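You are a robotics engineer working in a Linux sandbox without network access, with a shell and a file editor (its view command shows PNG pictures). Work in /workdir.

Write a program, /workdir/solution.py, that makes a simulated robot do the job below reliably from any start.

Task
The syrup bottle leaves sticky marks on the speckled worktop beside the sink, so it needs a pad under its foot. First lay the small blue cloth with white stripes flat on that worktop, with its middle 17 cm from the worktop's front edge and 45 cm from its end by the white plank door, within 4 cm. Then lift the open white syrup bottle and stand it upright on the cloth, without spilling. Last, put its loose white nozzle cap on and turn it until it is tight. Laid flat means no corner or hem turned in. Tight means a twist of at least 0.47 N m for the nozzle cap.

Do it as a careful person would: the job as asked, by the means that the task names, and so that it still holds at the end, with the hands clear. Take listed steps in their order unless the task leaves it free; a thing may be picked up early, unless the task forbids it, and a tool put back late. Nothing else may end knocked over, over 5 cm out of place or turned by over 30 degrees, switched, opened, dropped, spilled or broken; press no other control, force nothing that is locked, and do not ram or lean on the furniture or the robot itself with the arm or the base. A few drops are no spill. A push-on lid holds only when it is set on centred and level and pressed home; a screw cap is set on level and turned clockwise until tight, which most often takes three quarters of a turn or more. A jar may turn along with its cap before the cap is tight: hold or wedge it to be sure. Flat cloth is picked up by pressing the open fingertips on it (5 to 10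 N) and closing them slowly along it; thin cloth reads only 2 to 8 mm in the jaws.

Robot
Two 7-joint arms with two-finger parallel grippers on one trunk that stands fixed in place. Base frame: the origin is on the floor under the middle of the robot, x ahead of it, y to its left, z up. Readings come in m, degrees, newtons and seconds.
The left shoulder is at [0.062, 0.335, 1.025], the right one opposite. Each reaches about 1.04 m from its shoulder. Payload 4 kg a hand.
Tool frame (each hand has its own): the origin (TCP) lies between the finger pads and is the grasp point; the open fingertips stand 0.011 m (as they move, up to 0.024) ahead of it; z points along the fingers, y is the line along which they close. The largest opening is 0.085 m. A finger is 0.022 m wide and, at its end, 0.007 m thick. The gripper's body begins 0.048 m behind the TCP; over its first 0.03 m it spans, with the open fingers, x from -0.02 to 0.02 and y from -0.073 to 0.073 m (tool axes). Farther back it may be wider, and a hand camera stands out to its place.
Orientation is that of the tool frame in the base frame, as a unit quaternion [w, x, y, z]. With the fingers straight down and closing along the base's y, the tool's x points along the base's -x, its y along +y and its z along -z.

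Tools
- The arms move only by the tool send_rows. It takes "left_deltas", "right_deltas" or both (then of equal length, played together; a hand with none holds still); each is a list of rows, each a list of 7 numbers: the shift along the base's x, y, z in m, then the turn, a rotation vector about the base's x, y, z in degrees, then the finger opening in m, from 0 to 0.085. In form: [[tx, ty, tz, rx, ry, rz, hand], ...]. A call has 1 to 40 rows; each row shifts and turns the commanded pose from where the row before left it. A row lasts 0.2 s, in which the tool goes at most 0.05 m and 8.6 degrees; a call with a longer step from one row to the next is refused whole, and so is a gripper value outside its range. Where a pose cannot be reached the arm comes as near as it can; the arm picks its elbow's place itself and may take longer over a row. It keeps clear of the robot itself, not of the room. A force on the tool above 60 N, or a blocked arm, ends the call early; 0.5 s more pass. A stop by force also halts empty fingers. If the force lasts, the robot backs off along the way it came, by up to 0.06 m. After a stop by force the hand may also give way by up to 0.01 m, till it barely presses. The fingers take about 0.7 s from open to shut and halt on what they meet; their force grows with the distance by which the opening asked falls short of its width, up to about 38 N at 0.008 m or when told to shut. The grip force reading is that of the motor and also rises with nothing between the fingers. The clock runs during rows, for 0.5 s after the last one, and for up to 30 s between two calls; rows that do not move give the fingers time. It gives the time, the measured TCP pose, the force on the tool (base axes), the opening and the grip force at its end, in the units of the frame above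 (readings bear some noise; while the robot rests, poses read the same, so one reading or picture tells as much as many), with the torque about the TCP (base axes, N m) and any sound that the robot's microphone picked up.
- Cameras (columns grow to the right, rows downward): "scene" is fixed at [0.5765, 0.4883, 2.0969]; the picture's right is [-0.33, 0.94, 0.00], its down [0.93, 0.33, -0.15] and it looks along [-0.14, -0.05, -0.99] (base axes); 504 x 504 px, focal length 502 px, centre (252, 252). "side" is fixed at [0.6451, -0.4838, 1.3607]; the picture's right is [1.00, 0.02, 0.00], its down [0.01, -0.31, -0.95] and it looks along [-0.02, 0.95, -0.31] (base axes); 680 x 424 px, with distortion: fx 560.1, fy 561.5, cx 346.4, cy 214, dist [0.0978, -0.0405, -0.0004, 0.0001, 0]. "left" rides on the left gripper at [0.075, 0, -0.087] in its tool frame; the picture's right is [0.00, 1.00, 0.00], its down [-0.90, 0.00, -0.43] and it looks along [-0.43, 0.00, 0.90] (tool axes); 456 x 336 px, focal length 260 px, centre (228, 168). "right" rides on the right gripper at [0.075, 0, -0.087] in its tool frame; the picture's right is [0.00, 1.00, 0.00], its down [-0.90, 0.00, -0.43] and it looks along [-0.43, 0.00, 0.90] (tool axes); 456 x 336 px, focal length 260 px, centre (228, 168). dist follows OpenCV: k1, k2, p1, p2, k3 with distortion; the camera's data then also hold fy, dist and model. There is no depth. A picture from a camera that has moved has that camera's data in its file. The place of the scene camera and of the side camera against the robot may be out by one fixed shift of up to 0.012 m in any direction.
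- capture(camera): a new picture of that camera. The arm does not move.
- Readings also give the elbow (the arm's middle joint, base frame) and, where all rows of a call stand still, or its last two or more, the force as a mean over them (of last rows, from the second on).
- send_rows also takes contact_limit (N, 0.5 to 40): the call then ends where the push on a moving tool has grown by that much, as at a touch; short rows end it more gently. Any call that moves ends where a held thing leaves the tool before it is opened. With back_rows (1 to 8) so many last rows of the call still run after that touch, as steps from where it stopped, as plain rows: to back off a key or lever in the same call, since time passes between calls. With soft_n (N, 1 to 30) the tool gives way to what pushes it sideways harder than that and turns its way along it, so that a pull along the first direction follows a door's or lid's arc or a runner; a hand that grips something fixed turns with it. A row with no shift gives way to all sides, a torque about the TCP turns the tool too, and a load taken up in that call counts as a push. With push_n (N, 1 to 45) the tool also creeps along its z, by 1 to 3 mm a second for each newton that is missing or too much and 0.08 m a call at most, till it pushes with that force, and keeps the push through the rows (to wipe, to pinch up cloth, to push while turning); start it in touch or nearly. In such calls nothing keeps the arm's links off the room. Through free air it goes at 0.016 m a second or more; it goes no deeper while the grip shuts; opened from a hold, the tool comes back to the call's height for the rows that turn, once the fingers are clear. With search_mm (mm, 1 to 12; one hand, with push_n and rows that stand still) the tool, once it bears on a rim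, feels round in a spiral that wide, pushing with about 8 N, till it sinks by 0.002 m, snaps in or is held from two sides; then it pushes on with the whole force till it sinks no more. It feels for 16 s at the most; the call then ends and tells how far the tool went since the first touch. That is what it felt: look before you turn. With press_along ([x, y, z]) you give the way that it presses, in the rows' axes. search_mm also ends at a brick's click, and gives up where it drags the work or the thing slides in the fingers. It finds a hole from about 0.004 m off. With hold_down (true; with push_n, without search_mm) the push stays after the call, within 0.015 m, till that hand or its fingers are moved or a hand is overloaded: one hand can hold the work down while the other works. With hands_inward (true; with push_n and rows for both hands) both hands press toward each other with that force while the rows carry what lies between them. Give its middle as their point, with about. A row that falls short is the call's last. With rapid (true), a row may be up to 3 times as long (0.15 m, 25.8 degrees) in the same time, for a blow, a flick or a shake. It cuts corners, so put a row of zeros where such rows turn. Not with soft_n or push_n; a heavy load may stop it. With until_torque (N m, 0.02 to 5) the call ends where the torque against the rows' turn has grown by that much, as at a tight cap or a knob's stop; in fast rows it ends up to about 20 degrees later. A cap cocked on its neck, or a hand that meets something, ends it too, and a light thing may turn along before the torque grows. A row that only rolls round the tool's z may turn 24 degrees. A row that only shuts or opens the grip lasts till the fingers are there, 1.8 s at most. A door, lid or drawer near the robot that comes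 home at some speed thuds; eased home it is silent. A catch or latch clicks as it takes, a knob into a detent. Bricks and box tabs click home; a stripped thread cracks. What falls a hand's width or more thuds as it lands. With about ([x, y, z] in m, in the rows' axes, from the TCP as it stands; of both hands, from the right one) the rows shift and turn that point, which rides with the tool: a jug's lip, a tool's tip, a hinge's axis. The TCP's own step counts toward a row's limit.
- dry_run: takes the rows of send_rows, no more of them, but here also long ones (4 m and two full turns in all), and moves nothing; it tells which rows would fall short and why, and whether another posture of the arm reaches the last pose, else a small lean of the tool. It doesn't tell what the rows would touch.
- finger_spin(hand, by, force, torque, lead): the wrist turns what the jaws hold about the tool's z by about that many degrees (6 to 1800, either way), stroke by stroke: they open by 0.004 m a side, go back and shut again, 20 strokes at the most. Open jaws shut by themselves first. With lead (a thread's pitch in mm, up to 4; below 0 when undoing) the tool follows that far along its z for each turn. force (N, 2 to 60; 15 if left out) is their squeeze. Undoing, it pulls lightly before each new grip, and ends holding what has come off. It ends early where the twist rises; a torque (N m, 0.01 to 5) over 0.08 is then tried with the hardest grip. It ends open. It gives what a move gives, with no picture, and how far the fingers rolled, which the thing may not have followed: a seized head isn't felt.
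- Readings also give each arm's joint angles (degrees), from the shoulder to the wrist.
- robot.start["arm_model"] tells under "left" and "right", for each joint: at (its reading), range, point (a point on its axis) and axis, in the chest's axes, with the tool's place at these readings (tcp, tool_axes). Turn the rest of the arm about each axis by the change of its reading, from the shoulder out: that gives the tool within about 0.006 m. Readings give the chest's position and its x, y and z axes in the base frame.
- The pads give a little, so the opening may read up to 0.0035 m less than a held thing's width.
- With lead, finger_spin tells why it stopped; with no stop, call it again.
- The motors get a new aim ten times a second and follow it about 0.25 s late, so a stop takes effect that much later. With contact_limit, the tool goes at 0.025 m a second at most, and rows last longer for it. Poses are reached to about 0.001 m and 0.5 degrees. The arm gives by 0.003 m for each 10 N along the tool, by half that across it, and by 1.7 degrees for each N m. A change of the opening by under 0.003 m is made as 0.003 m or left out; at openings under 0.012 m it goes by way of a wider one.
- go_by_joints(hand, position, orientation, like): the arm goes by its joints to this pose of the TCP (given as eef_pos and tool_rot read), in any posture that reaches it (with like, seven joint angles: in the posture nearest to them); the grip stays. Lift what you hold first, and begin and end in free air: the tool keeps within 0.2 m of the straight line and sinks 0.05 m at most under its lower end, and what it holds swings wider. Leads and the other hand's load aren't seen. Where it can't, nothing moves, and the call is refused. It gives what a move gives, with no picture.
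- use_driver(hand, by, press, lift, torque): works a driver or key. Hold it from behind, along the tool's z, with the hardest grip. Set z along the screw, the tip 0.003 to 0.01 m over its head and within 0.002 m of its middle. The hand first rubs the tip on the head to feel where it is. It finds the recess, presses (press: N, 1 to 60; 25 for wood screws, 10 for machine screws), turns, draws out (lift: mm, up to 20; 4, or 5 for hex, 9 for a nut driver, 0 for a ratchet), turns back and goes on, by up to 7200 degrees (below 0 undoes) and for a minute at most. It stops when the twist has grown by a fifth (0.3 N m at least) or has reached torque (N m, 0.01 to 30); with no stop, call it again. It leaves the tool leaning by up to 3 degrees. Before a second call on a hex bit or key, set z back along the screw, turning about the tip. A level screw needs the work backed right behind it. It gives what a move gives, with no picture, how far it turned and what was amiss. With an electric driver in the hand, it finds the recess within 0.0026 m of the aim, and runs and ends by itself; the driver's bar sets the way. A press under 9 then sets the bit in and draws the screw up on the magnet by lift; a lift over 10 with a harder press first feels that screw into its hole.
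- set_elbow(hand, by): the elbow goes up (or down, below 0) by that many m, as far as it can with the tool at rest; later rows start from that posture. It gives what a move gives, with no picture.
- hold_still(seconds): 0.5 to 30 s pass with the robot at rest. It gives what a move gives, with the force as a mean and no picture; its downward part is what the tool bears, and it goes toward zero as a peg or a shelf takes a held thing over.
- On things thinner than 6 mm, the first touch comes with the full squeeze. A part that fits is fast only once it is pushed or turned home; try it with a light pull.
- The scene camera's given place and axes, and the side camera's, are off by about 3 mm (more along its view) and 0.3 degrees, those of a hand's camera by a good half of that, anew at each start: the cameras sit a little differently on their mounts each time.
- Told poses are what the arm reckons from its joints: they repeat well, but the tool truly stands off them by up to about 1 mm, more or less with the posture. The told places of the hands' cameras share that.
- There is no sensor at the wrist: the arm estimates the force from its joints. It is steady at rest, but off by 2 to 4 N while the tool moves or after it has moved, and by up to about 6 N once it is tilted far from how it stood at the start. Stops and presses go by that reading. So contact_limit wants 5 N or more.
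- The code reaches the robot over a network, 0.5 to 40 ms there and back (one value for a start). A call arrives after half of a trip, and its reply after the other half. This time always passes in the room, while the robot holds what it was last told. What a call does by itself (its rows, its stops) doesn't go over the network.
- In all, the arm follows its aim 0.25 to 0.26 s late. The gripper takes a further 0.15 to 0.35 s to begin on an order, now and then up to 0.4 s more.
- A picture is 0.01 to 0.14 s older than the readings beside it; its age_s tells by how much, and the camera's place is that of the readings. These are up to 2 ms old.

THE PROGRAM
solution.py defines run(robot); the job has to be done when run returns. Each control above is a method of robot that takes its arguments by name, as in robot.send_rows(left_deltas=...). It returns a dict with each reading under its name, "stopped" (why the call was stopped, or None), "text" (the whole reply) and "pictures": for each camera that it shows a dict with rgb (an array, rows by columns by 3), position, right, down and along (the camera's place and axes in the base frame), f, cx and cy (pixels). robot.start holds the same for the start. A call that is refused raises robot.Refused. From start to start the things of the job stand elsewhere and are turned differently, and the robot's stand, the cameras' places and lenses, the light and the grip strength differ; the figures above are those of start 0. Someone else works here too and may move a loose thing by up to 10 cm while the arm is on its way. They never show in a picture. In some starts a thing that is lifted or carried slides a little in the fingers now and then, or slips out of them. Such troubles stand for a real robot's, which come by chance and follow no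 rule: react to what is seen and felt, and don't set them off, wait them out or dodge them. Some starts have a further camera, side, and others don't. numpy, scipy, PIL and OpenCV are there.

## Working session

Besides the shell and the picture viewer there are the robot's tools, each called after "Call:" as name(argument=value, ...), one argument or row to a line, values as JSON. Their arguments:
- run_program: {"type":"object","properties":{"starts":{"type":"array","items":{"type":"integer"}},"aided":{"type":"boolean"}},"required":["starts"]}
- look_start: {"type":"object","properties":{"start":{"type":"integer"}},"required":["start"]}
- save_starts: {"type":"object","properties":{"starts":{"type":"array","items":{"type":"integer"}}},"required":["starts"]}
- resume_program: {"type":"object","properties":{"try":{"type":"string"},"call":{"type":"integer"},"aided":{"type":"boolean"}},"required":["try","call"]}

Start 0 reads:
time_s: 0.0
left_eef_pos: [0.3786, 0.4996, 1.1676]
left_tool_rot: [0.001, -0.001, 1.0, 0.0]
left_force: [0.0, 0.0, 0.0]
left_ft_torque: [0.0, 0.0, 0.0]
left_gripper_width: 0.0851
left_grasp_force: 0.0
left_joint angles: [17.0, 8.0, 54.5, 78.5, -6.6, 96.7, -143.6]
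left_elbow: [0.123, 0.3191, 1.441]
right_eef_pos: [0.4586, 0.0336, 1.1672]
right_tool_rot: [0.0, 0.0, 1.0, 0.0]
right_force: [0.0, 0.0, 0.0]
right_ft_torque: [0.0, 0.0, 0.0]
right_gripper_width: 0.0851
right_grasp_force: 0.0
right_joint angles: [42.2, 35.6, 0.0, 34.0, 0.0, 110.4, 137.8]
right_elbow: [0.2449, -0.17, 1.367]
chest position: [0.0001, 0.0001, 1.0249]
chest axes: [[1.0, 0.0004, 0.0], [-0.0004, 1.0, 0.0], [0.0, 0.0, 1.0]]
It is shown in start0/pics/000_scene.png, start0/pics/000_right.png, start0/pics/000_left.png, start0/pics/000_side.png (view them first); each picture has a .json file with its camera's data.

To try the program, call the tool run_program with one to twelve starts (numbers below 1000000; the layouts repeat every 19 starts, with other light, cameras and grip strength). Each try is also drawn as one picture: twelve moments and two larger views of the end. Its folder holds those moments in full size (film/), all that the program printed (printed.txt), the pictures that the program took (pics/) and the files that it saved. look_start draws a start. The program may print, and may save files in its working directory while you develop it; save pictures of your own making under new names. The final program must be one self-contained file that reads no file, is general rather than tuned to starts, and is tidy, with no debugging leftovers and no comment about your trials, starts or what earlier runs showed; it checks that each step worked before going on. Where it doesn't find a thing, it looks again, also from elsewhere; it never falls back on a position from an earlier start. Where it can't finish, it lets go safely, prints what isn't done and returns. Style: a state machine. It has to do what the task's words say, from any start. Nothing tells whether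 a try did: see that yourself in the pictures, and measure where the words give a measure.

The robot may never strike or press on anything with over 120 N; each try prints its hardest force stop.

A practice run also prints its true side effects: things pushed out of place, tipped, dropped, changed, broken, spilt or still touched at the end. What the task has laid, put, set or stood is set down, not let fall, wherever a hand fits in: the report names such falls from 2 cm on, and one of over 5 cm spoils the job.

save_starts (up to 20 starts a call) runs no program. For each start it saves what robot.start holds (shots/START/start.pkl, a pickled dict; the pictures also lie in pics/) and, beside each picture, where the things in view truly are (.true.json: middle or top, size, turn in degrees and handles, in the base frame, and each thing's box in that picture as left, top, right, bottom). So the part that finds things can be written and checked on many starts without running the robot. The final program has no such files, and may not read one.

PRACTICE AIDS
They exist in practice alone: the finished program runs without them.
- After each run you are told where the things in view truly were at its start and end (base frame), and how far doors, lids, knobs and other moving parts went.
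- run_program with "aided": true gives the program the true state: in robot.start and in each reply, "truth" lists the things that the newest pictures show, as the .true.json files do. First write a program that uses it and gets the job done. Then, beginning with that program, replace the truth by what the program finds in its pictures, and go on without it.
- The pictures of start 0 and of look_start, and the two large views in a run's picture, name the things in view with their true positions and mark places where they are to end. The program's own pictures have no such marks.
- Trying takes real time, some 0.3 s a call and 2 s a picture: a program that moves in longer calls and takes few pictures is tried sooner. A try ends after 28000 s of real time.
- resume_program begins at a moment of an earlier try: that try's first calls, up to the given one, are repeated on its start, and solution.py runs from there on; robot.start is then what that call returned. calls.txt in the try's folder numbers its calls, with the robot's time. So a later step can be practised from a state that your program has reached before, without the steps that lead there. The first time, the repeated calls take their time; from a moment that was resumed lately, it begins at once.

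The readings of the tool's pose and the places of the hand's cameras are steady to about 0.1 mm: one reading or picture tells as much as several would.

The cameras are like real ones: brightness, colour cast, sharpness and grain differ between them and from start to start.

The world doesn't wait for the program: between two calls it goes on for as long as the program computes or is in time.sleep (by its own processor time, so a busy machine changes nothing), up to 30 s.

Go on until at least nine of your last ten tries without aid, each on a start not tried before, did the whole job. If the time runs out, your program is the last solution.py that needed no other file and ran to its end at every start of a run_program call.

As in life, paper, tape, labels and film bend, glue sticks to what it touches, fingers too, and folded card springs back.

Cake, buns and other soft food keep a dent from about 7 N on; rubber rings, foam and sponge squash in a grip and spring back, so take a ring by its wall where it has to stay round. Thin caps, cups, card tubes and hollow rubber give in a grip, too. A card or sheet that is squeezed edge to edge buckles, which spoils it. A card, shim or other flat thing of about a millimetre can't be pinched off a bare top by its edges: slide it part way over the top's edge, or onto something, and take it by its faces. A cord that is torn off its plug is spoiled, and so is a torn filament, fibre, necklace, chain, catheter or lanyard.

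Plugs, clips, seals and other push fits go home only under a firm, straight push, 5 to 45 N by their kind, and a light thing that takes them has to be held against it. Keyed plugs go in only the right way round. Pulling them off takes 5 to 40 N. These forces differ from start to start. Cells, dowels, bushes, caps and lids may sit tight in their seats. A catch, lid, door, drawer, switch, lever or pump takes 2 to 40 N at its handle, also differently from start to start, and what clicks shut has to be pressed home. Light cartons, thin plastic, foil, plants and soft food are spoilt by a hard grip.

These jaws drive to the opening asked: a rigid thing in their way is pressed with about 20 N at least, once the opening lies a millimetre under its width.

```bash
cd /workdir; ls -laR . | head -50; cat start0/pics/*.json; nproc; free -g; python3 -c "import cv2, scipy, numpy; print(cv2.__version__, scipy.__version__, numpy.__version__)"; pip list 2>/dev/null
```

```text
.:
total 16
drwxr-xr-x  4 agent agent 4096 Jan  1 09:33 .
drwxr-xr-x 22 root  root  4096 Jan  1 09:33 ..
drwxr-xr-x  2 agent agent 4096 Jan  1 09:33 pics
drwxr-xr-x  3 agent agent 4096 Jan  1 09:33 start0

./pics:
total 8
drwxr-xr-x 2 agent agent 4096 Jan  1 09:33 .
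drwxr-xr-x 4 agent agent 4096 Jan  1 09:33 ..

./start0:
total 12
drwxr-xr-x 3 agent agent 4096 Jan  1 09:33 .
drwxr-xr-x 4 agent agent 4096 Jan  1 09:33 ..
drwxr-xr-x 2 agent agent 4096 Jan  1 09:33 pics

./start0/pics:
total 1356
drwxr-xr-x 2 agent agent   4096 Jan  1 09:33 .
drwxr-xr-x 3 agent agent   4096 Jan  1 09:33 ..
-rw-r--r-- 1 agent agent    193 Jan  1  1970 000_left.json
-rw-r--r-- 1 agent agent 219392 Jan  1  1970 000_left.png
-rw-r--r-- 1 agent agent    193 Jan  1  1970 000_right.json
-rw-r--r-- 1 agent agent 260986 Jan  1  1970 000_right.png
-rw-r--r-- 1 agent agent    197 Jan  1  1970 000_scene.json
-rw-r--r-- 1 agent agent 442857 Jan  1  1970 000_scene.png
-rw-r--r-- 1 agent agent    273 Jan  1  1970 000_side.json
-rw-r--r-- 1 agent agent 432864 Jan  1  1970 000_side.png
{"position": [0.3037, 0.4996, 1.2547], "right": [-0.0014, 1.0, -0.0007], "down": [0.9028, 0.0015, 0.43], "along": [0.43, -0.0001, -0.9028], "f": 260.0, "cx": 228.0, "cy": 168.0, "age_s": 0.049}{"position": [0.3833, 0.033, 1.2543], "right": [-0.0011, 1.0, -0.0008], "down": [0.903, 0.0012, 0.4296], "along": [0.4296, -0.0003, -0.903], "f": 260.0, "cx": 228.0, "cy": 168.0, "age_s": 0.04}{"position": [0.5765, 0.4883, 2.0969], "right": [-0.3309, 0.9437, 0.0], "down": [0.9333, 0.3272, -0.1478], "along": [-0.1395, -0.0489, -0.989], "f": 501.8, "cx": 252.0, "cy": 252.0, "age_s": 0.043}{"position": [0.6451, -0.4838, 1.3607], "right": [0.9997, 0.0241, 0.0], "down": [0.0074, -0.3059, -0.952], "along": [-0.023, 0.9518, -0.306], "f": 560.1, "cx": 346.4, "cy": 214.0, "fy": 561.5, "dist": [0.0978, -0.0405, -0.0004, 0.0001, 0], "model": "radial", "age_s": 0.07}2
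               total        used        free      shared  buff/cache   available
Mem:               3           0           3           0           0           3
Swap:              0           0           0
4.12.0 1.16.1 2.3.5
```

View /workdir/start0/pics/000_scene.png

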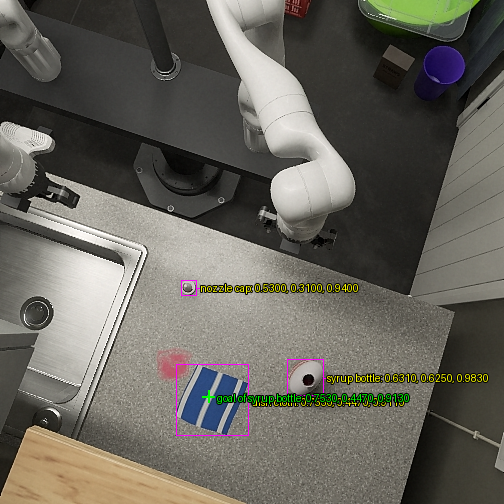

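View /workdir/start0/pics/000_right.png

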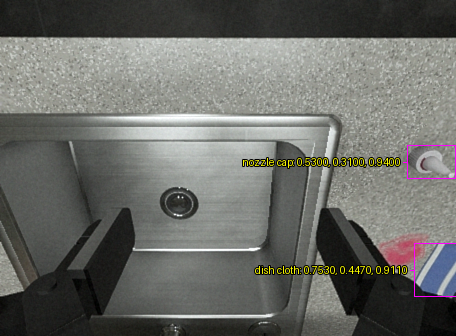

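View /workdir/start0/pics/000_left.png

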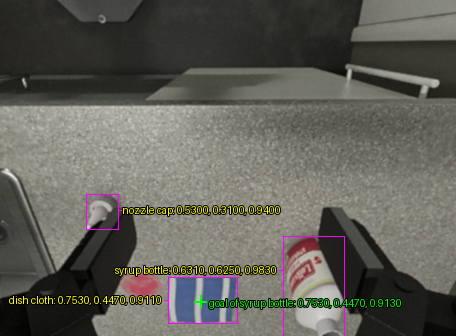

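View /workdir/start0/pics/000_side.png

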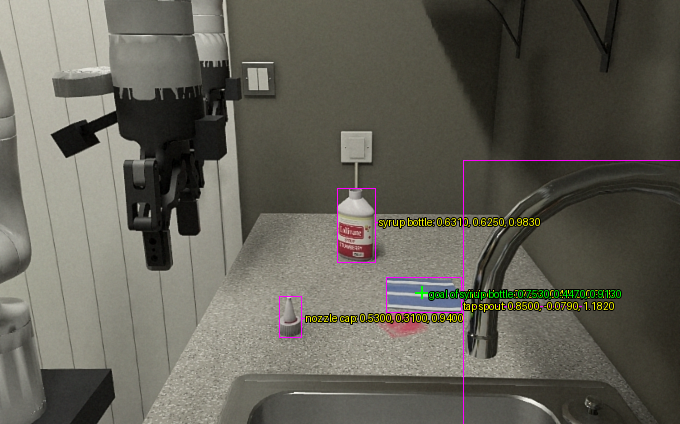

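Call:
save_starts(
  starts=[0,1,2,3,4,5,6,7,8,9,10,11,12,13,14,15,16,17,18,19],
)

```text
shots/0: start.pkl, pics/000_scene.true.json, pics/000_right.true.json, pics/000_left.true.json, pics/000_side.true.json
shots/1: start.pkl, pics/000_scene.true.json, pics/000_right.true.json, pics/000_left.true.json, pics/000_side.true.json
shots/2: start.pkl, pics/000_scene.true.json, pics/000_right.true.json, pics/000_left.true.json, pics/000_side.true.json
shots/3: start.pkl, pics/000_scene.true.json, pics/000_right.true.json, pics/000_left.true.json, pics/000_side.true.json
shots/4: start.pkl, pics/000_scene.true.json, pics/000_right.true.json, pics/000_left.true.json, pics/000_side.true.json
shots/5: start.pkl, pics/000_scene.true.json, pics/000_right.true.json, pics/000_left.true.json, pics/000_side.true.json
shots/6: start.pkl, pics/000_scene.true.json, pics/000_right.true.json, pics/000_left.true.json, pics/000_side.true.json
shots/7: start.pkl, pics/000_scene.true.json, pics/000_right.true.json, pics/000_left.true.json, pics/000_side.true.json
shots/8: start.pkl, pics/000_scene.true.json, pics/000_right.true.json, pics/000_left.true.json, pics/000_side.true.json
shots/9: start.pkl, pics/000_scene.true.json, pics/000_right.true.json, pics/000_left.true.json, pics/000_side.true.json
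shots/10: start.pkl, pics/000_scene.true.json, pics/000_right.true.json, pics/000_left.true.json, pics/000_side.true.json
shots/11: start.pkl, pics/000_scene.true.json, pics/000_right.true.json, pics/000_left.true.json, pics/000_side.true.json
shots/12: start.pkl, pics/000_scene.true.json, pics/000_right.true.json, pics/000_left.true.json, pics/000_side.true.json
shots/13: start.pkl, pics/000_scene.true.json, pics/000_right.true.json, pics/000_left.true.json, pics/000_side.true.json
shots/14: start.pkl, pics/000_scene.true.json, pics/000_right.true.json, pics/000_left.true.json, pics/000_side.true.json
shots/15: start.pkl, pics/000_scene.true.json, pics/000_right.true.json, pics/000_left.true.json, pics/000_side.true.json
shots/16: start.pkl, pics/000_scene.true.json, pics/000_right.true.json, pics/000_left.true.json, pics/000_side.true.json
shots/17: start.pkl, pics/000_scene.true.json, pics/000_right.true.json, pics/000_left.true.json, pics/000_side.true.json
shots/18: start.pkl, pics/000_scene.true.json, pics/000_right.true.json, pics/000_left.true.json, pics/000_side.true.json
shots/19: start.pkl, pics/000_scene.true.json, pics/000_right.true.json, pics/000_left.true.json, pics/000_side.true.json
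```

```bash
cd /workdir; ls shots/0 shots/0/pics shots/1/pics; cat shots/0/pics/000_scene.true.json; echo; python3 -c "
import pickle
d=pickle.load(open('shots/0/start.pkl','rb'))
for k,v in d.items():
    if k=='pictures':
        for c,p in v.items(): print(c,{a:(b if a!='rgb' else b.shape) for a,b in p.items()})
    else: print(k,':',v)
"
```

```text
shots/0:
pics
start.pkl

shots/0/pics:
000_left.json
000_left.png
000_left.true.json
000_right.json
000_right.png
000_right.true.json
000_scene.json
000_scene.png
000_scene.true.json
000_side.json
000_side.png
000_side.true.json

shots/1/pics:
000_left.json
000_left.png
000_left.true.json
000_right.json
000_right.png
000_right.true.json
000_scene.json
000_scene.png
000_scene.true.json
000_side.json
000_side.png
000_side.true.json
{"time_s": 0.0, "things": [{"name": "dish cloth", "centre": [0.753, 0.447, 0.911], "corners": [[0.688, 0.39, 0.912], [0.813, 0.382, 0.911], [0.815, 0.507, 0.912], [0.691, 0.515, 0.913]], "top_z": 0.913, "own_corners": [[0.691, 0.515, 0.913], [0.688, 0.39, 0.912], [0.813, 0.382, 0.911], [0.815, 0.507, 0.912]], "lies_open": 1.0, "box": [176, 364, 248, 435]}, {"name": "left counter worktop", "top": [0.688, 0.568, 0.91], "size": [0.696, 0.596], "yaw": -90.0}, {"name": "syrup bottle", "centre": [0.631, 0.625, 0.983], "size": [0.085, 0.053, 0.146], "yaw": -29.0, "tilt": 0, "foot_top_z": [0.91, 1.056], "box": [287, 359, 323, 395]}, {"name": "nozzle cap", "centre": [0.53, 0.31, 0.94], "size": [0.034, 0.034, 0.06], "yaw": 90.0, "tilt": 0, "foot_top_z": [0.91, 0.97], "box": [181, 280, 196, 295]}, {"name": "tap spout", "centre": [0.85, -0.079, 1.182], "handles": [[0.738, -0.079, 1.146]], "moves": "turns", "axis": [0.0, 0.0, 1.0], "pivot": [0.928, -0.079, 1.002], "now": 0.0, "shut_open": [0.0, 60.0]}]}
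stopped : None
text : time_s: 0.0
left_eef_pos: [0.3786, 0.4996, 1.1676]
left_tool_rot: [0.001, -0.001, 1.0, 0.0]
left_force: [0.0, 0.0, 0.0]
left_ft_torque: [0.0, 0.0, 0.0]
left_gripper_width: 0.0851
left_grasp_force: 0.0
left_joint angles: [17.0, 8.0, 54.5, 78.5, -6.6, 96.7, -143.6]
left_elbow: [0.123, 0.3191, 1.441]
right_eef_pos: [0.4586, 0.0336, 1.1672]
right_tool_rot: [0.0, 0.0, 1.0, 0.0]
right_force: [0.0, 0.0, 0.0]
right_ft_torque: [0.0, 0.0, 0.0]
right_gripper_width: 0.0851
right_grasp_force: 0.0
right_joint angles: [42.2, 35.6, 0.0, 34.0, 0.0, 110.4, 137.8]
right_elbow: [0.2449, -0.17, 1.367]
chest position: [0.0001, 0.0001, 1.0249]
chest axes: [[1.0, 0.0004, 0.0], [-0.0004, 1.0, 0.0], [0.0, 0.0, 1.0]]
time_s : 0.0
left_eef_pos : [0.3786, 0.4996, 1.1676]
left_tool_rot : [0.001, -0.001, 1.0, 0.0]
left_force : [0.0, 0.0, 0.0]
left_ft_torque : [0.0, 0.0, 0.0]
left_gripper_width : 0.0851
left_grasp_force : 0.0
left_joint angles : [17.0, 8.0, 54.5, 78.5, -6.6, 96.7, -143.6]
left_elbow : [0.123, 0.3191, 1.441]
right_eef_pos : [0.4586, 0.0336, 1.1672]
right_tool_rot : [0.0, 0.0, 1.0, 0.0]
right_force : [0.0, 0.0, 0.0]
right_ft_torque : [0.0, 0.0, 0.0]
right_gripper_width : 0.0851
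right_grasp_force : 0.0
right_joint angles : [42.2, 35.6, 0.0, 34.0, 0.0, 110.4, 137.8]
right_elbow : [0.2449, -0.17, 1.367]
chest position : [0.0001, 0.0001, 1.0249]
chest axes : [[1.0, 0.0004, 0.0], [-0.0004, 1.0, 0.0], [0.0, 0.0, 1.0]]
scene {'position': array([0.5765, 0.4883, 2.0969]), 'right': array([-0.3309,  0.9437,  0.    ]), 'down': array([ 0.9333,  0.3272, -0.1478]), 'along': array([-0.1395, -0.0489, -0.989 ]), 'f': 501.8, 'cx': 252.0, 'cy': 252.0, 'age_s': 0.043, 'rgb': (504, 504, 3)}
right {'position': array([0.3833, 0.033 , 1.2543]), 'right': array([-1.1e-03,  1.0e+00, -8.0e-04]), 'down': array([0.903 , 0.0012, 0.4296]), 'along': array([ 4.296e-01, -3.000e-04, -9.030e-01]), 'f': 260.0, 'cx': 228.0, 'cy': 168.0, 'age_s': 0.04, 'rgb': (336, 456, 3)}
left {'position': array([0.3037, 0.4996, 1.2547]), 'right': array([-1.4e-03,  1.0e+00, -7.0e-04]), 'down': array([0.9028, 0.0015, 0.43  ]), 'along': array([ 4.300e-01, -1.000e-04, -9.028e-01]), 'f': 260.0, 'cx': 228.0, 'cy': 168.0, 'age_s': 0.049, 'rgb': (336, 456, 3)}
side {'position': array([ 0.6451, -0.4838,  1.3607]), 'right': array([0.9997, 0.0241, 0.    ]), 'down': array([ 0.0074, -0.3059, -0.952 ]), 'along': array([-0.023 ,  0.9518, -0.306 ]), 'f': 560.1, 'cx': 346.4, 'cy': 214.0, 'fy': 561.5, 'dist': array([ 0.0978, -0.0405, -0.0004,  0.0001,  0.    ]), 'model': 'radial', 'age_s': 0.07, 'rgb': (424, 680, 3)}
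arm_model : {'left': {'at': [17.0, 8.01, 54.52, 78.52, -6.6, 96.68, -143.55], 'range': [[-175.0, 175.0], [-126.0, 126.0], [-175.0, 175.0], [2.0, 145.0], [-175.0, 175.0], [-117.0, 117.0], [-175.0, 175.0]], 'point': [[0.06, 0.33, -0.1284], [0.0616, 0.3351, 0.0], [0.0915, 0.3327, 0.2083], [0.1233, 0.3191, 0.4159], [0.2936, 0.4371, 0.4398], [0.3783, 0.4995, 0.4522], [0.3786, 0.4994, 0.2848]], 'axis': [[0.0, 0.0, -1.0], [0.2923, 0.9563, 0.0], [0.1333, -0.0407, 0.9902], [-0.6015, 0.7907, 0.1135], [0.7984, 0.5905, 0.1178], [-0.5946, 0.804, -0.0006], [0.0015, 0.0004, -1.0]], 'slides': [False, False, False, False, False, False, False], 'tcp': [0.3789, 0.4995, 0.1427], 'tool_axes': [[-1.0, -0.0006, -0.0015], [-0.0006, 1.0, 0.0004], [0.0015, 0.0004, -1.0]]}, 'right': {'at': [42.21, 35.56, -0.01, 34.02, 0.02, 110.37, 137.8], 'range': [[-175.0, 175.0], [-126.0, 126.0], [-175.0, 175.0], [2.0, 145.0], [-175.0, 175.0], [-117.0, 117.0], [-175.0, 175.0]], 'point': [[0.06, -0.33, -0.1284], [0.0636, -0.334, 0.0], [0.1585, -0.2565, 0.1712], [0.2449, -0.1696, 0.3423], [0.3852, -0.0337, 0.415], [0.4587, 0.0332, 0.452], [0.4587, 0.0334, 0.2846]], 'axis': [[0.0, 0.0, 1.0], [-0.6718, 0.7407, 0.0], [-0.4307, -0.3906, -0.8135], [-0.6719, 0.7407, 0.0001], [-0.6941, -0.6296, -0.349], [-0.6718, 0.7408, -0.0002], [-0.0008, -0.0004, 1.0]], 'slides': [False, False, False, False, False, False, False], 'tcp': [0.4588, 0.0334, 0.1425], 'tool_axes': [[-1.0, -0.0001, -0.0008], [-0.0001, 1.0, 0.0004], [0.0008, 0.0004, -1.0]]}}
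```

```bash
cd /workdir; python3 -c "
import json,pickle,os
import numpy as np
for s in range(20):
    d=pickle.load(open(f'shots/{s}/start.pkl','rb'))
    th={}
    for c in ['scene','left','right','side']:
        p=f'shots/{s}/pics/000_{c}.true.json'
        if os.path.exists(p):
            for t in json.load(open(p))['things']: th.setdefault(t['name'],t)
    print('==',s,list(d['pictures']), 'L',d['left_eef_pos'],d['left_tool_rot'],'R',d['right_eef_pos'],d['right_tool_rot'], 'chest',d['chest position'], d['pictures']['scene']['position'], d['pictures']['scene']['f'])
    for n,t in th.items():
        print('   ',n,{k:v for k,v in t.items() if k in('centre','size','yaw','top','corners','lies_open','tilt','foot_top_z')})
"
python3 -c "
from PIL import Image
for cam in ['scene','left','right','side']:
  import os
  for k in range(2 if cam!='scene' else 4):
    n = 10 if cam!='scene' else 6
    ims=[Image.open(f'/workdir/shots/{s}/pics/000_{cam}.png') for s in range(k*n,min(20,k*n+n)) if os.path.exists(f'/workdir/shots/{s}/pics/000_{cam}.png')]
    w,h=ims[0].size
    M=Image.new('RGB',(w*3,h*((len(ims)+2)//3)))
    for i,im in enumerate(ims): M.paste(im,((i%3)*w,(i//3)*h))
    M.save(f'/tmp/m_{cam}_{k}.png')
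"
```

```text
== 0 ['scene', 'right', 'left', 'side'] L [0.3786, 0.4996, 1.1676] [0.001, -0.001, 1.0, 0.0] R [0.4586, 0.0336, 1.1672] [0.0, 0.0, 1.0, 0.0] chest [0.0001, 0.0001, 1.0249] [0.5765 0.4883 2.0969] 501.8
    dish cloth {'centre': [0.753, 0.447, 0.911], 'corners': [[0.688, 0.39, 0.912], [0.813, 0.382, 0.911], [0.815, 0.507, 0.912], [0.691, 0.515, 0.913]], 'lies_open': 1.0}
    left counter worktop {'top': [0.688, 0.568, 0.91], 'size': [0.696, 0.596], 'yaw': -90.0}
    syrup bottle {'centre': [0.631, 0.625, 0.983], 'size': [0.085, 0.053, 0.146], 'yaw': -29.0, 'tilt': 0, 'foot_top_z': [0.91, 1.056]}
    nozzle cap {'centre': [0.53, 0.31, 0.94], 'size': [0.034, 0.034, 0.06], 'yaw': 90.0, 'tilt': 0, 'foot_top_z': [0.91, 0.97]}
    tap spout {'centre': [0.85, -0.079, 1.182]}
== 1 ['scene', 'right', 'left', 'side'] L [0.3828, 0.4965, 1.1672] [0.0, 0.0, 1.0, 0.0] R [0.4576, 0.036, 1.1675] [0.0, -0.001, 1.0, -0.001] chest [0.0001, -0.0, 1.0248] [-0.1653  0.7777  1.6643] 553.3
    dish cloth {'centre': [0.654, 0.397, 0.911], 'corners': [[0.589, 0.34, 0.912], [0.713, 0.331, 0.911], [0.716, 0.457, 0.912], [0.591, 0.465, 0.913]], 'lies_open': 1.0}
    left counter worktop {'top': [0.588, 0.518, 0.91], 'size': [0.696, 0.596], 'yaw': -90.0}
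    syrup bottle {'centre': [0.455, 0.571, 0.983], 'size': [0.085, 0.053, 0.146], 'yaw': -73.0, 'tilt': 0, 'foot_top_z': [0.91, 1.056]}
    nozzle cap {'centre': [0.43, 0.26, 0.94], 'size': [0.034, 0.034, 0.06], 'yaw': 90.0, 'tilt': 0, 'foot_top_z': [0.91, 0.97]}
    tap spout {'centre': [0.75, -0.129, 1.182]}
    plug {'centre': [0.822, 0.061, 0.926], 'size': [0.068, 0.068, 0.027], 'yaw': -90.0, 'tilt': 0, 'foot_top_z': [0.912, 0.939]}
== 2 ['scene', 'right', 'left', 'side'] L [0.3159, 0.4422, 1.1668] [0.0, 0.0, 1.0, -0.001] R [0.4594, 0.0106, 1.1671] [0.0, 0.0, 1.0, 0.001] chest [-0.0001, -0.0, 1.025] [-0.1549  0.8187  1.6461] 475.9
    dish cloth {'centre': [0.704, 0.447, 0.911], 'corners': [[0.639, 0.39, 0.912], [0.763, 0.381, 0.911], [0.766, 0.507, 0.912], [0.641, 0.515, 0.913]], 'lies_open': 1.0}
    left counter worktop {'top': [0.638, 0.568, 0.91], 'size': [0.696, 0.596], 'yaw': -90.0}
    syrup bottle {'centre': [0.636, 0.721, 0.983], 'size': [0.085, 0.053, 0.146], 'yaw': 110.0, 'tilt': 0, 'foot_top_z': [0.91, 1.056]}
    nozzle cap {'centre': [0.48, 0.31, 0.94], 'size': [0.034, 0.034, 0.06], 'yaw': 90.0, 'tilt': 0, 'foot_top_z': [0.91, 0.97]}
    tap spout {'centre': [0.8, -0.079, 1.182]}
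== 3 ['scene', 'right', 'left', 'side'] L [0.3601, 0.5075, 1.1671] [0.0, 0.0, 1.0, 0.0] R [0.4592, 0.0026, 1.1671] [-0.001, -0.001, 1.0, 0.002] chest [-0.0001, -0.0001, 1.0249] [-0.3357  0.7648  1.9737] 611.1
    dish cloth {'centre': [0.753, 0.447, 0.911], 'corners': [[0.688, 0.39, 0.912], [0.813, 0.382, 0.911], [0.815, 0.507, 0.912], [0.691, 0.515, 0.913]], 'lies_open': 1.0}
    left counter worktop {'top': [0.688, 0.568, 0.91], 'size': [0.696, 0.596], 'yaw': -90.0}
    syrup bottle {'centre': [0.592, 0.733, 0.983], 'size': [0.085, 0.053, 0.146], 'yaw': -74.0, 'tilt': 0, 'foot_top_z': [0.91, 1.056]}
    nozzle cap {'centre': [0.53, 0.31, 0.94], 'size': [0.034, 0.034, 0.06], 'yaw': 90.0, 'tilt': 0, 'foot_top_z': [0.91, 0.97]}
    tap spout {'centre': [0.85, -0.079, 1.182]}
== 4 ['scene', 'right', 'left', 'side'] L [0.2587, 0.3804, 1.2468] [0.001, 0.001, 1.0, -0.001] R [0.4592, 0.0252, 1.167] [0.0, 0.0, 1.0, 0.0] chest [-0.0001, -0.0001, 1.0247] [-0.0595  0.8584  1.6908] 530.1
    dish cloth {'centre': [0.703, 0.397, 0.911], 'corners': [[0.638, 0.34, 0.912], [0.763, 0.332, 0.911], [0.765, 0.457, 0.912], [0.641, 0.465, 0.913]], 'lies_open': 1.0}
    left counter worktop {'top': [0.638, 0.518, 0.91], 'size': [0.696, 0.596], 'yaw': -90.0}
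    syrup bottle {'centre': [0.486, 0.618, 0.983], 'size': [0.085, 0.053, 0.146], 'yaw': 134.0, 'tilt': 0, 'foot_top_z': [0.91, 1.056]}
    nozzle cap {'centre': [0.48, 0.26, 0.94], 'size': [0.034, 0.034, 0.06], 'yaw': 90.0, 'tilt': 0, 'foot_top_z': [0.91, 0.97]}
    tap spout {'centre': [0.8, -0.129, 1.182]}
== 5 ['scene', 'right', 'left', 'side'] L [0.3815, 0.4977, 1.1668] [-0.001, -0.001, 1.0, 0.0] R [0.4596, 0.0025, 1.1676] [0.001, -0.002, 1.0, 0.001] chest [0.0, -0.0002, 1.0247] [0.5368 0.5416 2.0544] 535.4
    dish cloth {'centre': [0.753, 0.347, 0.911], 'corners': [[0.689, 0.29, 0.912], [0.813, 0.282, 0.911], [0.815, 0.407, 0.912], [0.691, 0.415, 0.913]], 'lies_open': 1.0}
    left counter worktop {'top': [0.688, 0.468, 0.91], 'size': [0.696, 0.596], 'yaw': -90.0}
    syrup bottle {'centre': [0.617, 0.628, 0.983], 'size': [0.085, 0.053, 0.146], 'yaw': 45.0, 'tilt': 0, 'foot_top_z': [0.91, 1.056]}
    nozzle cap {'centre': [0.53, 0.21, 0.94], 'size': [0.034, 0.034, 0.06], 'yaw': 90.0, 'tilt': 0, 'foot_top_z': [0.91, 0.97]}
    tap spout {'centre': [0.85, -0.179, 1.182]}
    second light switch rocker {'centre': [0.383, 0.935, 1.243]}
    light switch rocker {'centre': [0.356, 0.935, 1.243]}
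== 6 ['scene', 'right', 'left', 'side'] L [0.2991, 0.454, 1.2262] [0.0, 0.0, 1.0, 0.0] R [0.4574, 0.0469, 1.167] [0.001, 0.001, 1.0, 0.001] chest [0.0001, 0.0001, 1.0249] [-0.0958  0.8418  1.7088] 531.9
    dish cloth {'centre': [0.653, 0.397, 0.911], 'corners': [[0.588, 0.34, 0.912], [0.713, 0.332, 0.911], [0.715, 0.457, 0.912], [0.591, 0.465, 0.913]], 'lies_open': 1.0}
    left counter worktop {'top': [0.588, 0.518, 0.91], 'size': [0.696, 0.596], 'yaw': -90.0}
    syrup bottle {'centre': [0.405, 0.558, 0.983], 'size': [0.085, 0.053, 0.146], 'yaw': 161.0, 'tilt': 0, 'foot_top_z': [0.91, 1.056]}
    nozzle cap {'centre': [0.43, 0.26, 0.94], 'size': [0.034, 0.034, 0.06], 'yaw': 90.0, 'tilt': 0, 'foot_top_z': [0.91, 0.97]}
    tap spout {'centre': [0.75, -0.129, 1.182]}
    plug {'centre': [0.822, 0.061, 0.926], 'size': [0.068, 0.068, 0.027], 'yaw': -90.0, 'tilt': 0, 'foot_top_z': [0.912, 0.939]}
== 7 ['scene', 'right', 'left', 'side'] L [0.402, 0.4388, 1.167] [0.0, 0.0, 1.0, 0.0] R [0.3759, 0.0158, 1.224] [0.0, -0.001, 1.0, 0.001] chest [-0.0, 0.0001, 1.0248] [ 0.5456 -0.3763  1.6198] 692.4
    dish cloth {'centre': [0.753, 0.397, 0.911], 'corners': [[0.688, 0.34, 0.912], [0.813, 0.332, 0.911], [0.815, 0.457, 0.912], [0.691, 0.465, 0.913]], 'lies_open': 1.0}
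    left counter worktop {'top': [0.688, 0.518, 0.91], 'size': [0.696, 0.596], 'yaw': -90.0}
    syrup bottle {'centre': [0.483, 0.594, 0.983], 'size': [0.085, 0.053, 0.146], 'yaw': 46.0, 'tilt': 0, 'foot_top_z': [0.91, 1.056]}
    nozzle cap {'centre': [0.53, 0.26, 0.94], 'size': [0.034, 0.034, 0.06], 'yaw': 90.0, 'tilt': 0, 'foot_top_z': [0.91, 0.97]}
== 8 ['scene', 'right', 'left', 'side'] L [0.4059, 0.4898, 1.1675] [0.001, 0.0, 1.0, 0.001] R [0.3686, 0.0736, 1.1667] [-0.001, 0.001, 1.0, 0.0] chest [0.0002, 0.0001, 1.0248] [0.4791 0.4294 2.0552] 460.1
    dish cloth {'centre': [0.704, 0.397, 0.911], 'corners': [[0.639, 0.34, 0.912], [0.763, 0.331, 0.911], [0.766, 0.457, 0.912], [0.641, 0.465, 0.913]], 'lies_open': 1.0}
    left counter worktop {'top': [0.638, 0.518, 0.91], 'size': [0.696, 0.596], 'yaw': -90.0}
    syrup bottle {'centre': [0.51, 0.546, 0.983], 'size': [0.085, 0.053, 0.146], 'yaw': 85.0, 'tilt': 0, 'foot_top_z': [0.91, 1.056]}
    nozzle cap {'centre': [0.48, 0.26, 0.94], 'size': [0.034, 0.034, 0.06], 'yaw': 90.0, 'tilt': 0, 'foot_top_z': [0.91, 0.97]}
== 9 ['scene', 'right', 'left', 'side'] L [0.319, 0.3315, 1.2043] [0.001, 0.001, 1.0, 0.002] R [0.3755, 0.0075, 1.2409] [0.002, -0.001, 1.0, 0.002] chest [-0.0001, -0.0, 1.0249] [-0.1299  0.7919  1.5779] 444.8
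    dish cloth {'centre': [0.754, 0.397, 0.911], 'corners': [[0.689, 0.34, 0.912], [0.813, 0.331, 0.911], [0.816, 0.457, 0.912], [0.691, 0.465, 0.913]], 'lies_open': 1.0}
    left counter worktop {'top': [0.688, 0.518, 0.91], 'size': [0.696, 0.596], 'yaw': -90.0}
    syrup bottle {'centre': [0.632, 0.525, 0.983], 'size': [0.085, 0.053, 0.146], 'yaw': 4.0, 'tilt': 0, 'foot_top_z': [0.91, 1.056]}
    nozzle cap {'centre': [0.53, 0.26, 0.94], 'size': [0.034, 0.034, 0.06], 'yaw': 90.0, 'tilt': 0, 'foot_top_z': [0.91, 0.97]}
== 10 ['scene', 'right', 'left', 'side'] L [0.3208, 0.4391, 1.1674] [0.001, 0.0, 1.0, 0.0] R [0.3743, 0.0366, 1.222] [0.0, -0.001, 1.0, 0.001] chest [0.0001, 0.0, 1.0247] [ 0.4858 -0.4516  2.0607] 692.4
    dish cloth {'centre': [0.703, 0.347, 0.911], 'corners': [[0.639, 0.29, 0.912], [0.763, 0.282, 0.911], [0.765, 0.407, 0.912], [0.641, 0.415, 0.913]], 'lies_open': 1.0}
    left counter worktop {'top': [0.638, 0.468, 0.91], 'size': [0.696, 0.596], 'yaw': -90.0}
    syrup bottle {'centre': [0.512, 0.603, 0.983], 'size': [0.085, 0.053, 0.146], 'yaw': -8.0, 'tilt': 0, 'foot_top_z': [0.91, 1.056]}
    nozzle cap {'centre': [0.48, 0.21, 0.94], 'size': [0.034, 0.034, 0.06], 'yaw': 90.0, 'tilt': 0, 'foot_top_z': [0.91, 0.97]}
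== 11 ['scene', 'right', 'left', 'side'] L [0.3672, 0.4005, 1.167] [0.001, -0.002, 1.0, -0.002] R [0.4595, 0.0208, 1.1667] [0.0, 0.0, 1.0, -0.001] chest [0.0, -0.0001, 1.0247] [-0.3584  0.8189  1.8279] 692.4
    dish cloth {'centre': [0.753, 0.347, 0.911], 'corners': [[0.689, 0.29, 0.912], [0.813, 0.282, 0.911], [0.815, 0.407, 0.912], [0.691, 0.415, 0.913]], 'lies_open': 1.0}
    left counter worktop {'top': [0.688, 0.468, 0.91], 'size': [0.696, 0.596], 'yaw': -90.0}
    syrup bottle {'centre': [0.562, 0.62, 0.983], 'size': [0.085, 0.053, 0.146], 'yaw': -78.0, 'tilt': 0, 'foot_top_z': [0.91, 1.056]}
    nozzle cap {'centre': [0.53, 0.21, 0.94], 'size': [0.034, 0.034, 0.06], 'yaw': 90.0, 'tilt': 0, 'foot_top_z': [0.91, 0.97]}
    tap spout {'centre': [0.85, -0.179, 1.182]}
== 12 ['scene', 'right', 'left', 'side'] L [0.336, 0.4271, 1.2146] [0.001, 0.0, 1.0, 0.0] R [0.4585, 0.0292, 1.1673] [0.0, -0.001, 1.0, 0.001] chest [0.0001, -0.0, 1.0248] [-0.0341  0.848   1.7206] 535.9
    dish cloth {'centre': [0.704, 0.397, 0.911], 'corners': [[0.639, 0.34, 0.912], [0.763, 0.331, 0.911], [0.766, 0.457, 0.912], [0.641, 0.465, 0.913]], 'lies_open': 1.0}
    left counter worktop {'top': [0.638, 0.518, 0.91], 'size': [0.696, 0.596], 'yaw': -90.0}
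    syrup bottle {'centre': [0.56, 0.611, 0.983], 'size': [0.085, 0.053, 0.146], 'yaw': -149.0, 'tilt': 0, 'foot_top_z': [0.91, 1.056]}
    nozzle cap {'centre': [0.48, 0.26, 0.94], 'size': [0.034, 0.034, 0.06], 'yaw': 90.0, 'tilt': 0, 'foot_top_z': [0.91, 0.97]}
    tap spout {'centre': [0.8, -0.129, 1.182]}
== 13 ['scene', 'right', 'left', 'side'] L [0.4264, 0.444, 1.1667] [-0.001, 0.0, 1.0, 0.001] R [0.372, 0.0569, 1.1673] [0.0, 0.0, 1.0, 0.001] chest [-0.0, 0.0001, 1.0248] [0.5651 0.5563 2.0662] 622.6
    dish cloth {'centre': [0.704, 0.397, 0.911], 'corners': [[0.639, 0.34, 0.912], [0.763, 0.331, 0.911], [0.766, 0.457, 0.912], [0.641, 0.465, 0.913]], 'lies_open': 1.0}
    left counter worktop {'top': [0.638, 0.518, 0.91], 'size': [0.696, 0.596], 'yaw': -90.0}
    syrup bottle {'centre': [0.481, 0.534, 0.983], 'size': [0.085, 0.053, 0.146], 'yaw': -43.0, 'tilt': 0, 'foot_top_z': [0.91, 1.056]}
    nozzle cap {'centre': [0.48, 0.26, 0.94], 'size': [0.034, 0.034, 0.06], 'yaw': 90.0, 'tilt': 0, 'foot_top_z': [0.91, 0.97]}
== 14 ['scene', 'right', 'left', 'side'] L [0.3427, 0.4215, 1.1977] [0.0, 0.0, 1.0, 0.0] R [0.3707, 0.0616, 1.1673] [0.0, -0.001, 1.0, 0.0] chest [-0.0, 0.0, 1.0247] [-0.1022  0.7743  1.639 ] 503.4
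    dish cloth {'centre': [0.704, 0.347, 0.911], 'corners': [[0.639, 0.29, 0.912], [0.763, 0.281, 0.911], [0.766, 0.407, 0.912], [0.641, 0.415, 0.913]], 'lies_open': 1.0}
    left counter worktop {'top': [0.638, 0.468, 0.91], 'size': [0.696, 0.596], 'yaw': -90.0}
    syrup bottle {'centre': [0.653, 0.513, 0.983], 'size': [0.085, 0.053, 0.146], 'yaw': -143.0, 'tilt': 0, 'foot_top_z': [0.91, 1.056]}
    nozzle cap {'centre': [0.48, 0.21, 0.94], 'size': [0.034, 0.034, 0.06], 'yaw': 90.0, 'tilt': 0, 'foot_top_z': [0.91, 0.97]}
== 15 ['scene', 'right', 'left', 'side'] L [0.3721, 0.3957, 1.1669] [0.0, 0.0, 1.0, 0.0] R [0.4591, 0.032, 1.167] [0.0, 0.001, 1.0, 0.0] chest [-0.0, -0.0001, 1.0247] [-0.1324  0.6701  1.6722] 431.3
    dish cloth {'centre': [0.754, 0.447, 0.911], 'corners': [[0.689, 0.39, 0.912], [0.813, 0.381, 0.911], [0.816, 0.507, 0.912], [0.691, 0.515, 0.913]], 'lies_open': 1.0}
    left counter worktop {'top': [0.688, 0.568, 0.91], 'size': [0.696, 0.596], 'yaw': -90.0}
    syrup bottle {'centre': [0.527, 0.683, 0.983], 'size': [0.085, 0.053, 0.146], 'yaw': -60.0, 'tilt': 0, 'foot_top_z': [0.91, 1.056]}
    nozzle cap {'centre': [0.53, 0.31, 0.94], 'size': [0.034, 0.034, 0.06], 'yaw': 90.0, 'tilt': 0, 'foot_top_z': [0.91, 0.97]}
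    tap spout {'centre': [0.85, -0.079, 1.182]}
== 16 ['scene', 'right', 'left', 'side'] L [0.3034, 0.3453, 1.2171] [0.0, 0.0, 1.0, 0.0] R [0.3711, 0.0626, 1.1672] [0.0, 0.0, 1.0, 0.0] chest [-0.0, 0.0001, 1.0248] [-0.1018  0.7213  1.6744] 489.1
    dish cloth {'centre': [0.704, 0.347, 0.911], 'corners': [[0.639, 0.29, 0.912], [0.763, 0.281, 0.911], [0.766, 0.407, 0.912], [0.641, 0.415, 0.913]], 'lies_open': 1.0}
    left counter worktop {'top': [0.638, 0.468, 0.91], 'size': [0.696, 0.596], 'yaw': -90.0}
    syrup bottle {'centre': [0.552, 0.544, 0.983], 'size': [0.085, 0.053, 0.146], 'yaw': 30.0, 'tilt': 0, 'foot_top_z': [0.91, 1.056]}
    nozzle cap {'centre': [0.48, 0.21, 0.94], 'size': [0.034, 0.034, 0.06], 'yaw': 90.0, 'tilt': 0, 'foot_top_z': [0.91, 0.97]}
== 17 ['scene', 'right', 'left', 'side'] L [0.3397, 0.4245, 1.198] [0.0, 0.0, 1.0, 0.0] R [0.4603, 0.0002, 1.1671] [-0.001, 0.002, 1.0, 0.001] chest [0.0001, 0.0001, 1.0249] [-0.024   0.5869  1.8172] 488.5
    dish cloth {'centre': [0.703, 0.347, 0.911], 'corners': [[0.639, 0.29, 0.912], [0.763, 0.282, 0.911], [0.765, 0.407, 0.912], [0.641, 0.415, 0.913]], 'lies_open': 1.0}
    left counter worktop {'top': [0.638, 0.468, 0.91], 'size': [0.696, 0.596], 'yaw': -90.0}
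    syrup bottle {'centre': [0.644, 0.506, 0.983], 'size': [0.085, 0.053, 0.146], 'yaw': -43.0, 'tilt': 0, 'foot_top_z': [0.91, 1.056]}
    nozzle cap {'centre': [0.48, 0.21, 0.94], 'size': [0.034, 0.034, 0.06], 'yaw': 90.0, 'tilt': 0, 'foot_top_z': [0.91, 0.97]}
    tap spout {'centre': [0.8, -0.179, 1.182]}
== 18 ['scene', 'right', 'left', 'side'] L [0.3061, 0.3423, 1.2166] [-0.001, 0.0, 1.0, -0.001] R [0.4595, 0.013, 1.1669] [0.0, 0.0, 1.0, 0.0] chest [-0.0001, -0.0001, 1.0249] [-0.1824  0.6428  1.6278] 411.9
    dish cloth {'centre': [0.754, 0.447, 0.911], 'corners': [[0.689, 0.39, 0.912], [0.813, 0.381, 0.911], [0.816, 0.507, 0.912], [0.691, 0.515, 0.913]], 'lies_open': 1.0}
    left counter worktop {'top': [0.688, 0.568, 0.91], 'size': [0.696, 0.596], 'yaw': -90.0}
    syrup bottle {'centre': [0.587, 0.564, 0.983], 'size': [0.085, 0.053, 0.146], 'yaw': -25.0, 'tilt': 0, 'foot_top_z': [0.91, 1.056]}
    nozzle cap {'centre': [0.53, 0.31, 0.94], 'size': [0.034, 0.034, 0.06], 'yaw': 90.0, 'tilt': 0, 'foot_top_z': [0.91, 0.97]}
    tap spout {'centre': [0.85, -0.079, 1.182]}
== 19 ['scene', 'right', 'left', 'side'] L [0.3686, 0.399, 1.1668] [0.0, 0.0, 1.0, 0.0] R [0.3762, 0.0202, 1.2342] [0.0, 0.001, 1.0, 0.001] chest [0.0001, -0.0001, 1.0248] [0.1919 0.9259 1.8614] 495.4
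    dish cloth {'centre': [0.754, 0.447, 0.911], 'corners': [[0.689, 0.39, 0.912], [0.813, 0.381, 0.911], [0.816, 0.507, 0.912], [0.691, 0.515, 0.913]], 'lies_open': 1.0}
    left counter worktop {'top': [0.688, 0.568, 0.91], 'size': [0.696, 0.596], 'yaw': -90.0}
    syrup bottle {'centre': [0.631, 0.625, 0.983], 'size': [0.085, 0.053, 0.146], 'yaw': -29.0, 'tilt': 0, 'foot_top_z': [0.91, 1.056]}
    nozzle cap {'centre': [0.53, 0.31, 0.94], 'size': [0.034, 0.034, 0.06], 'yaw': 90.0, 'tilt': 0, 'foot_top_z': [0.91, 0.97]}
```

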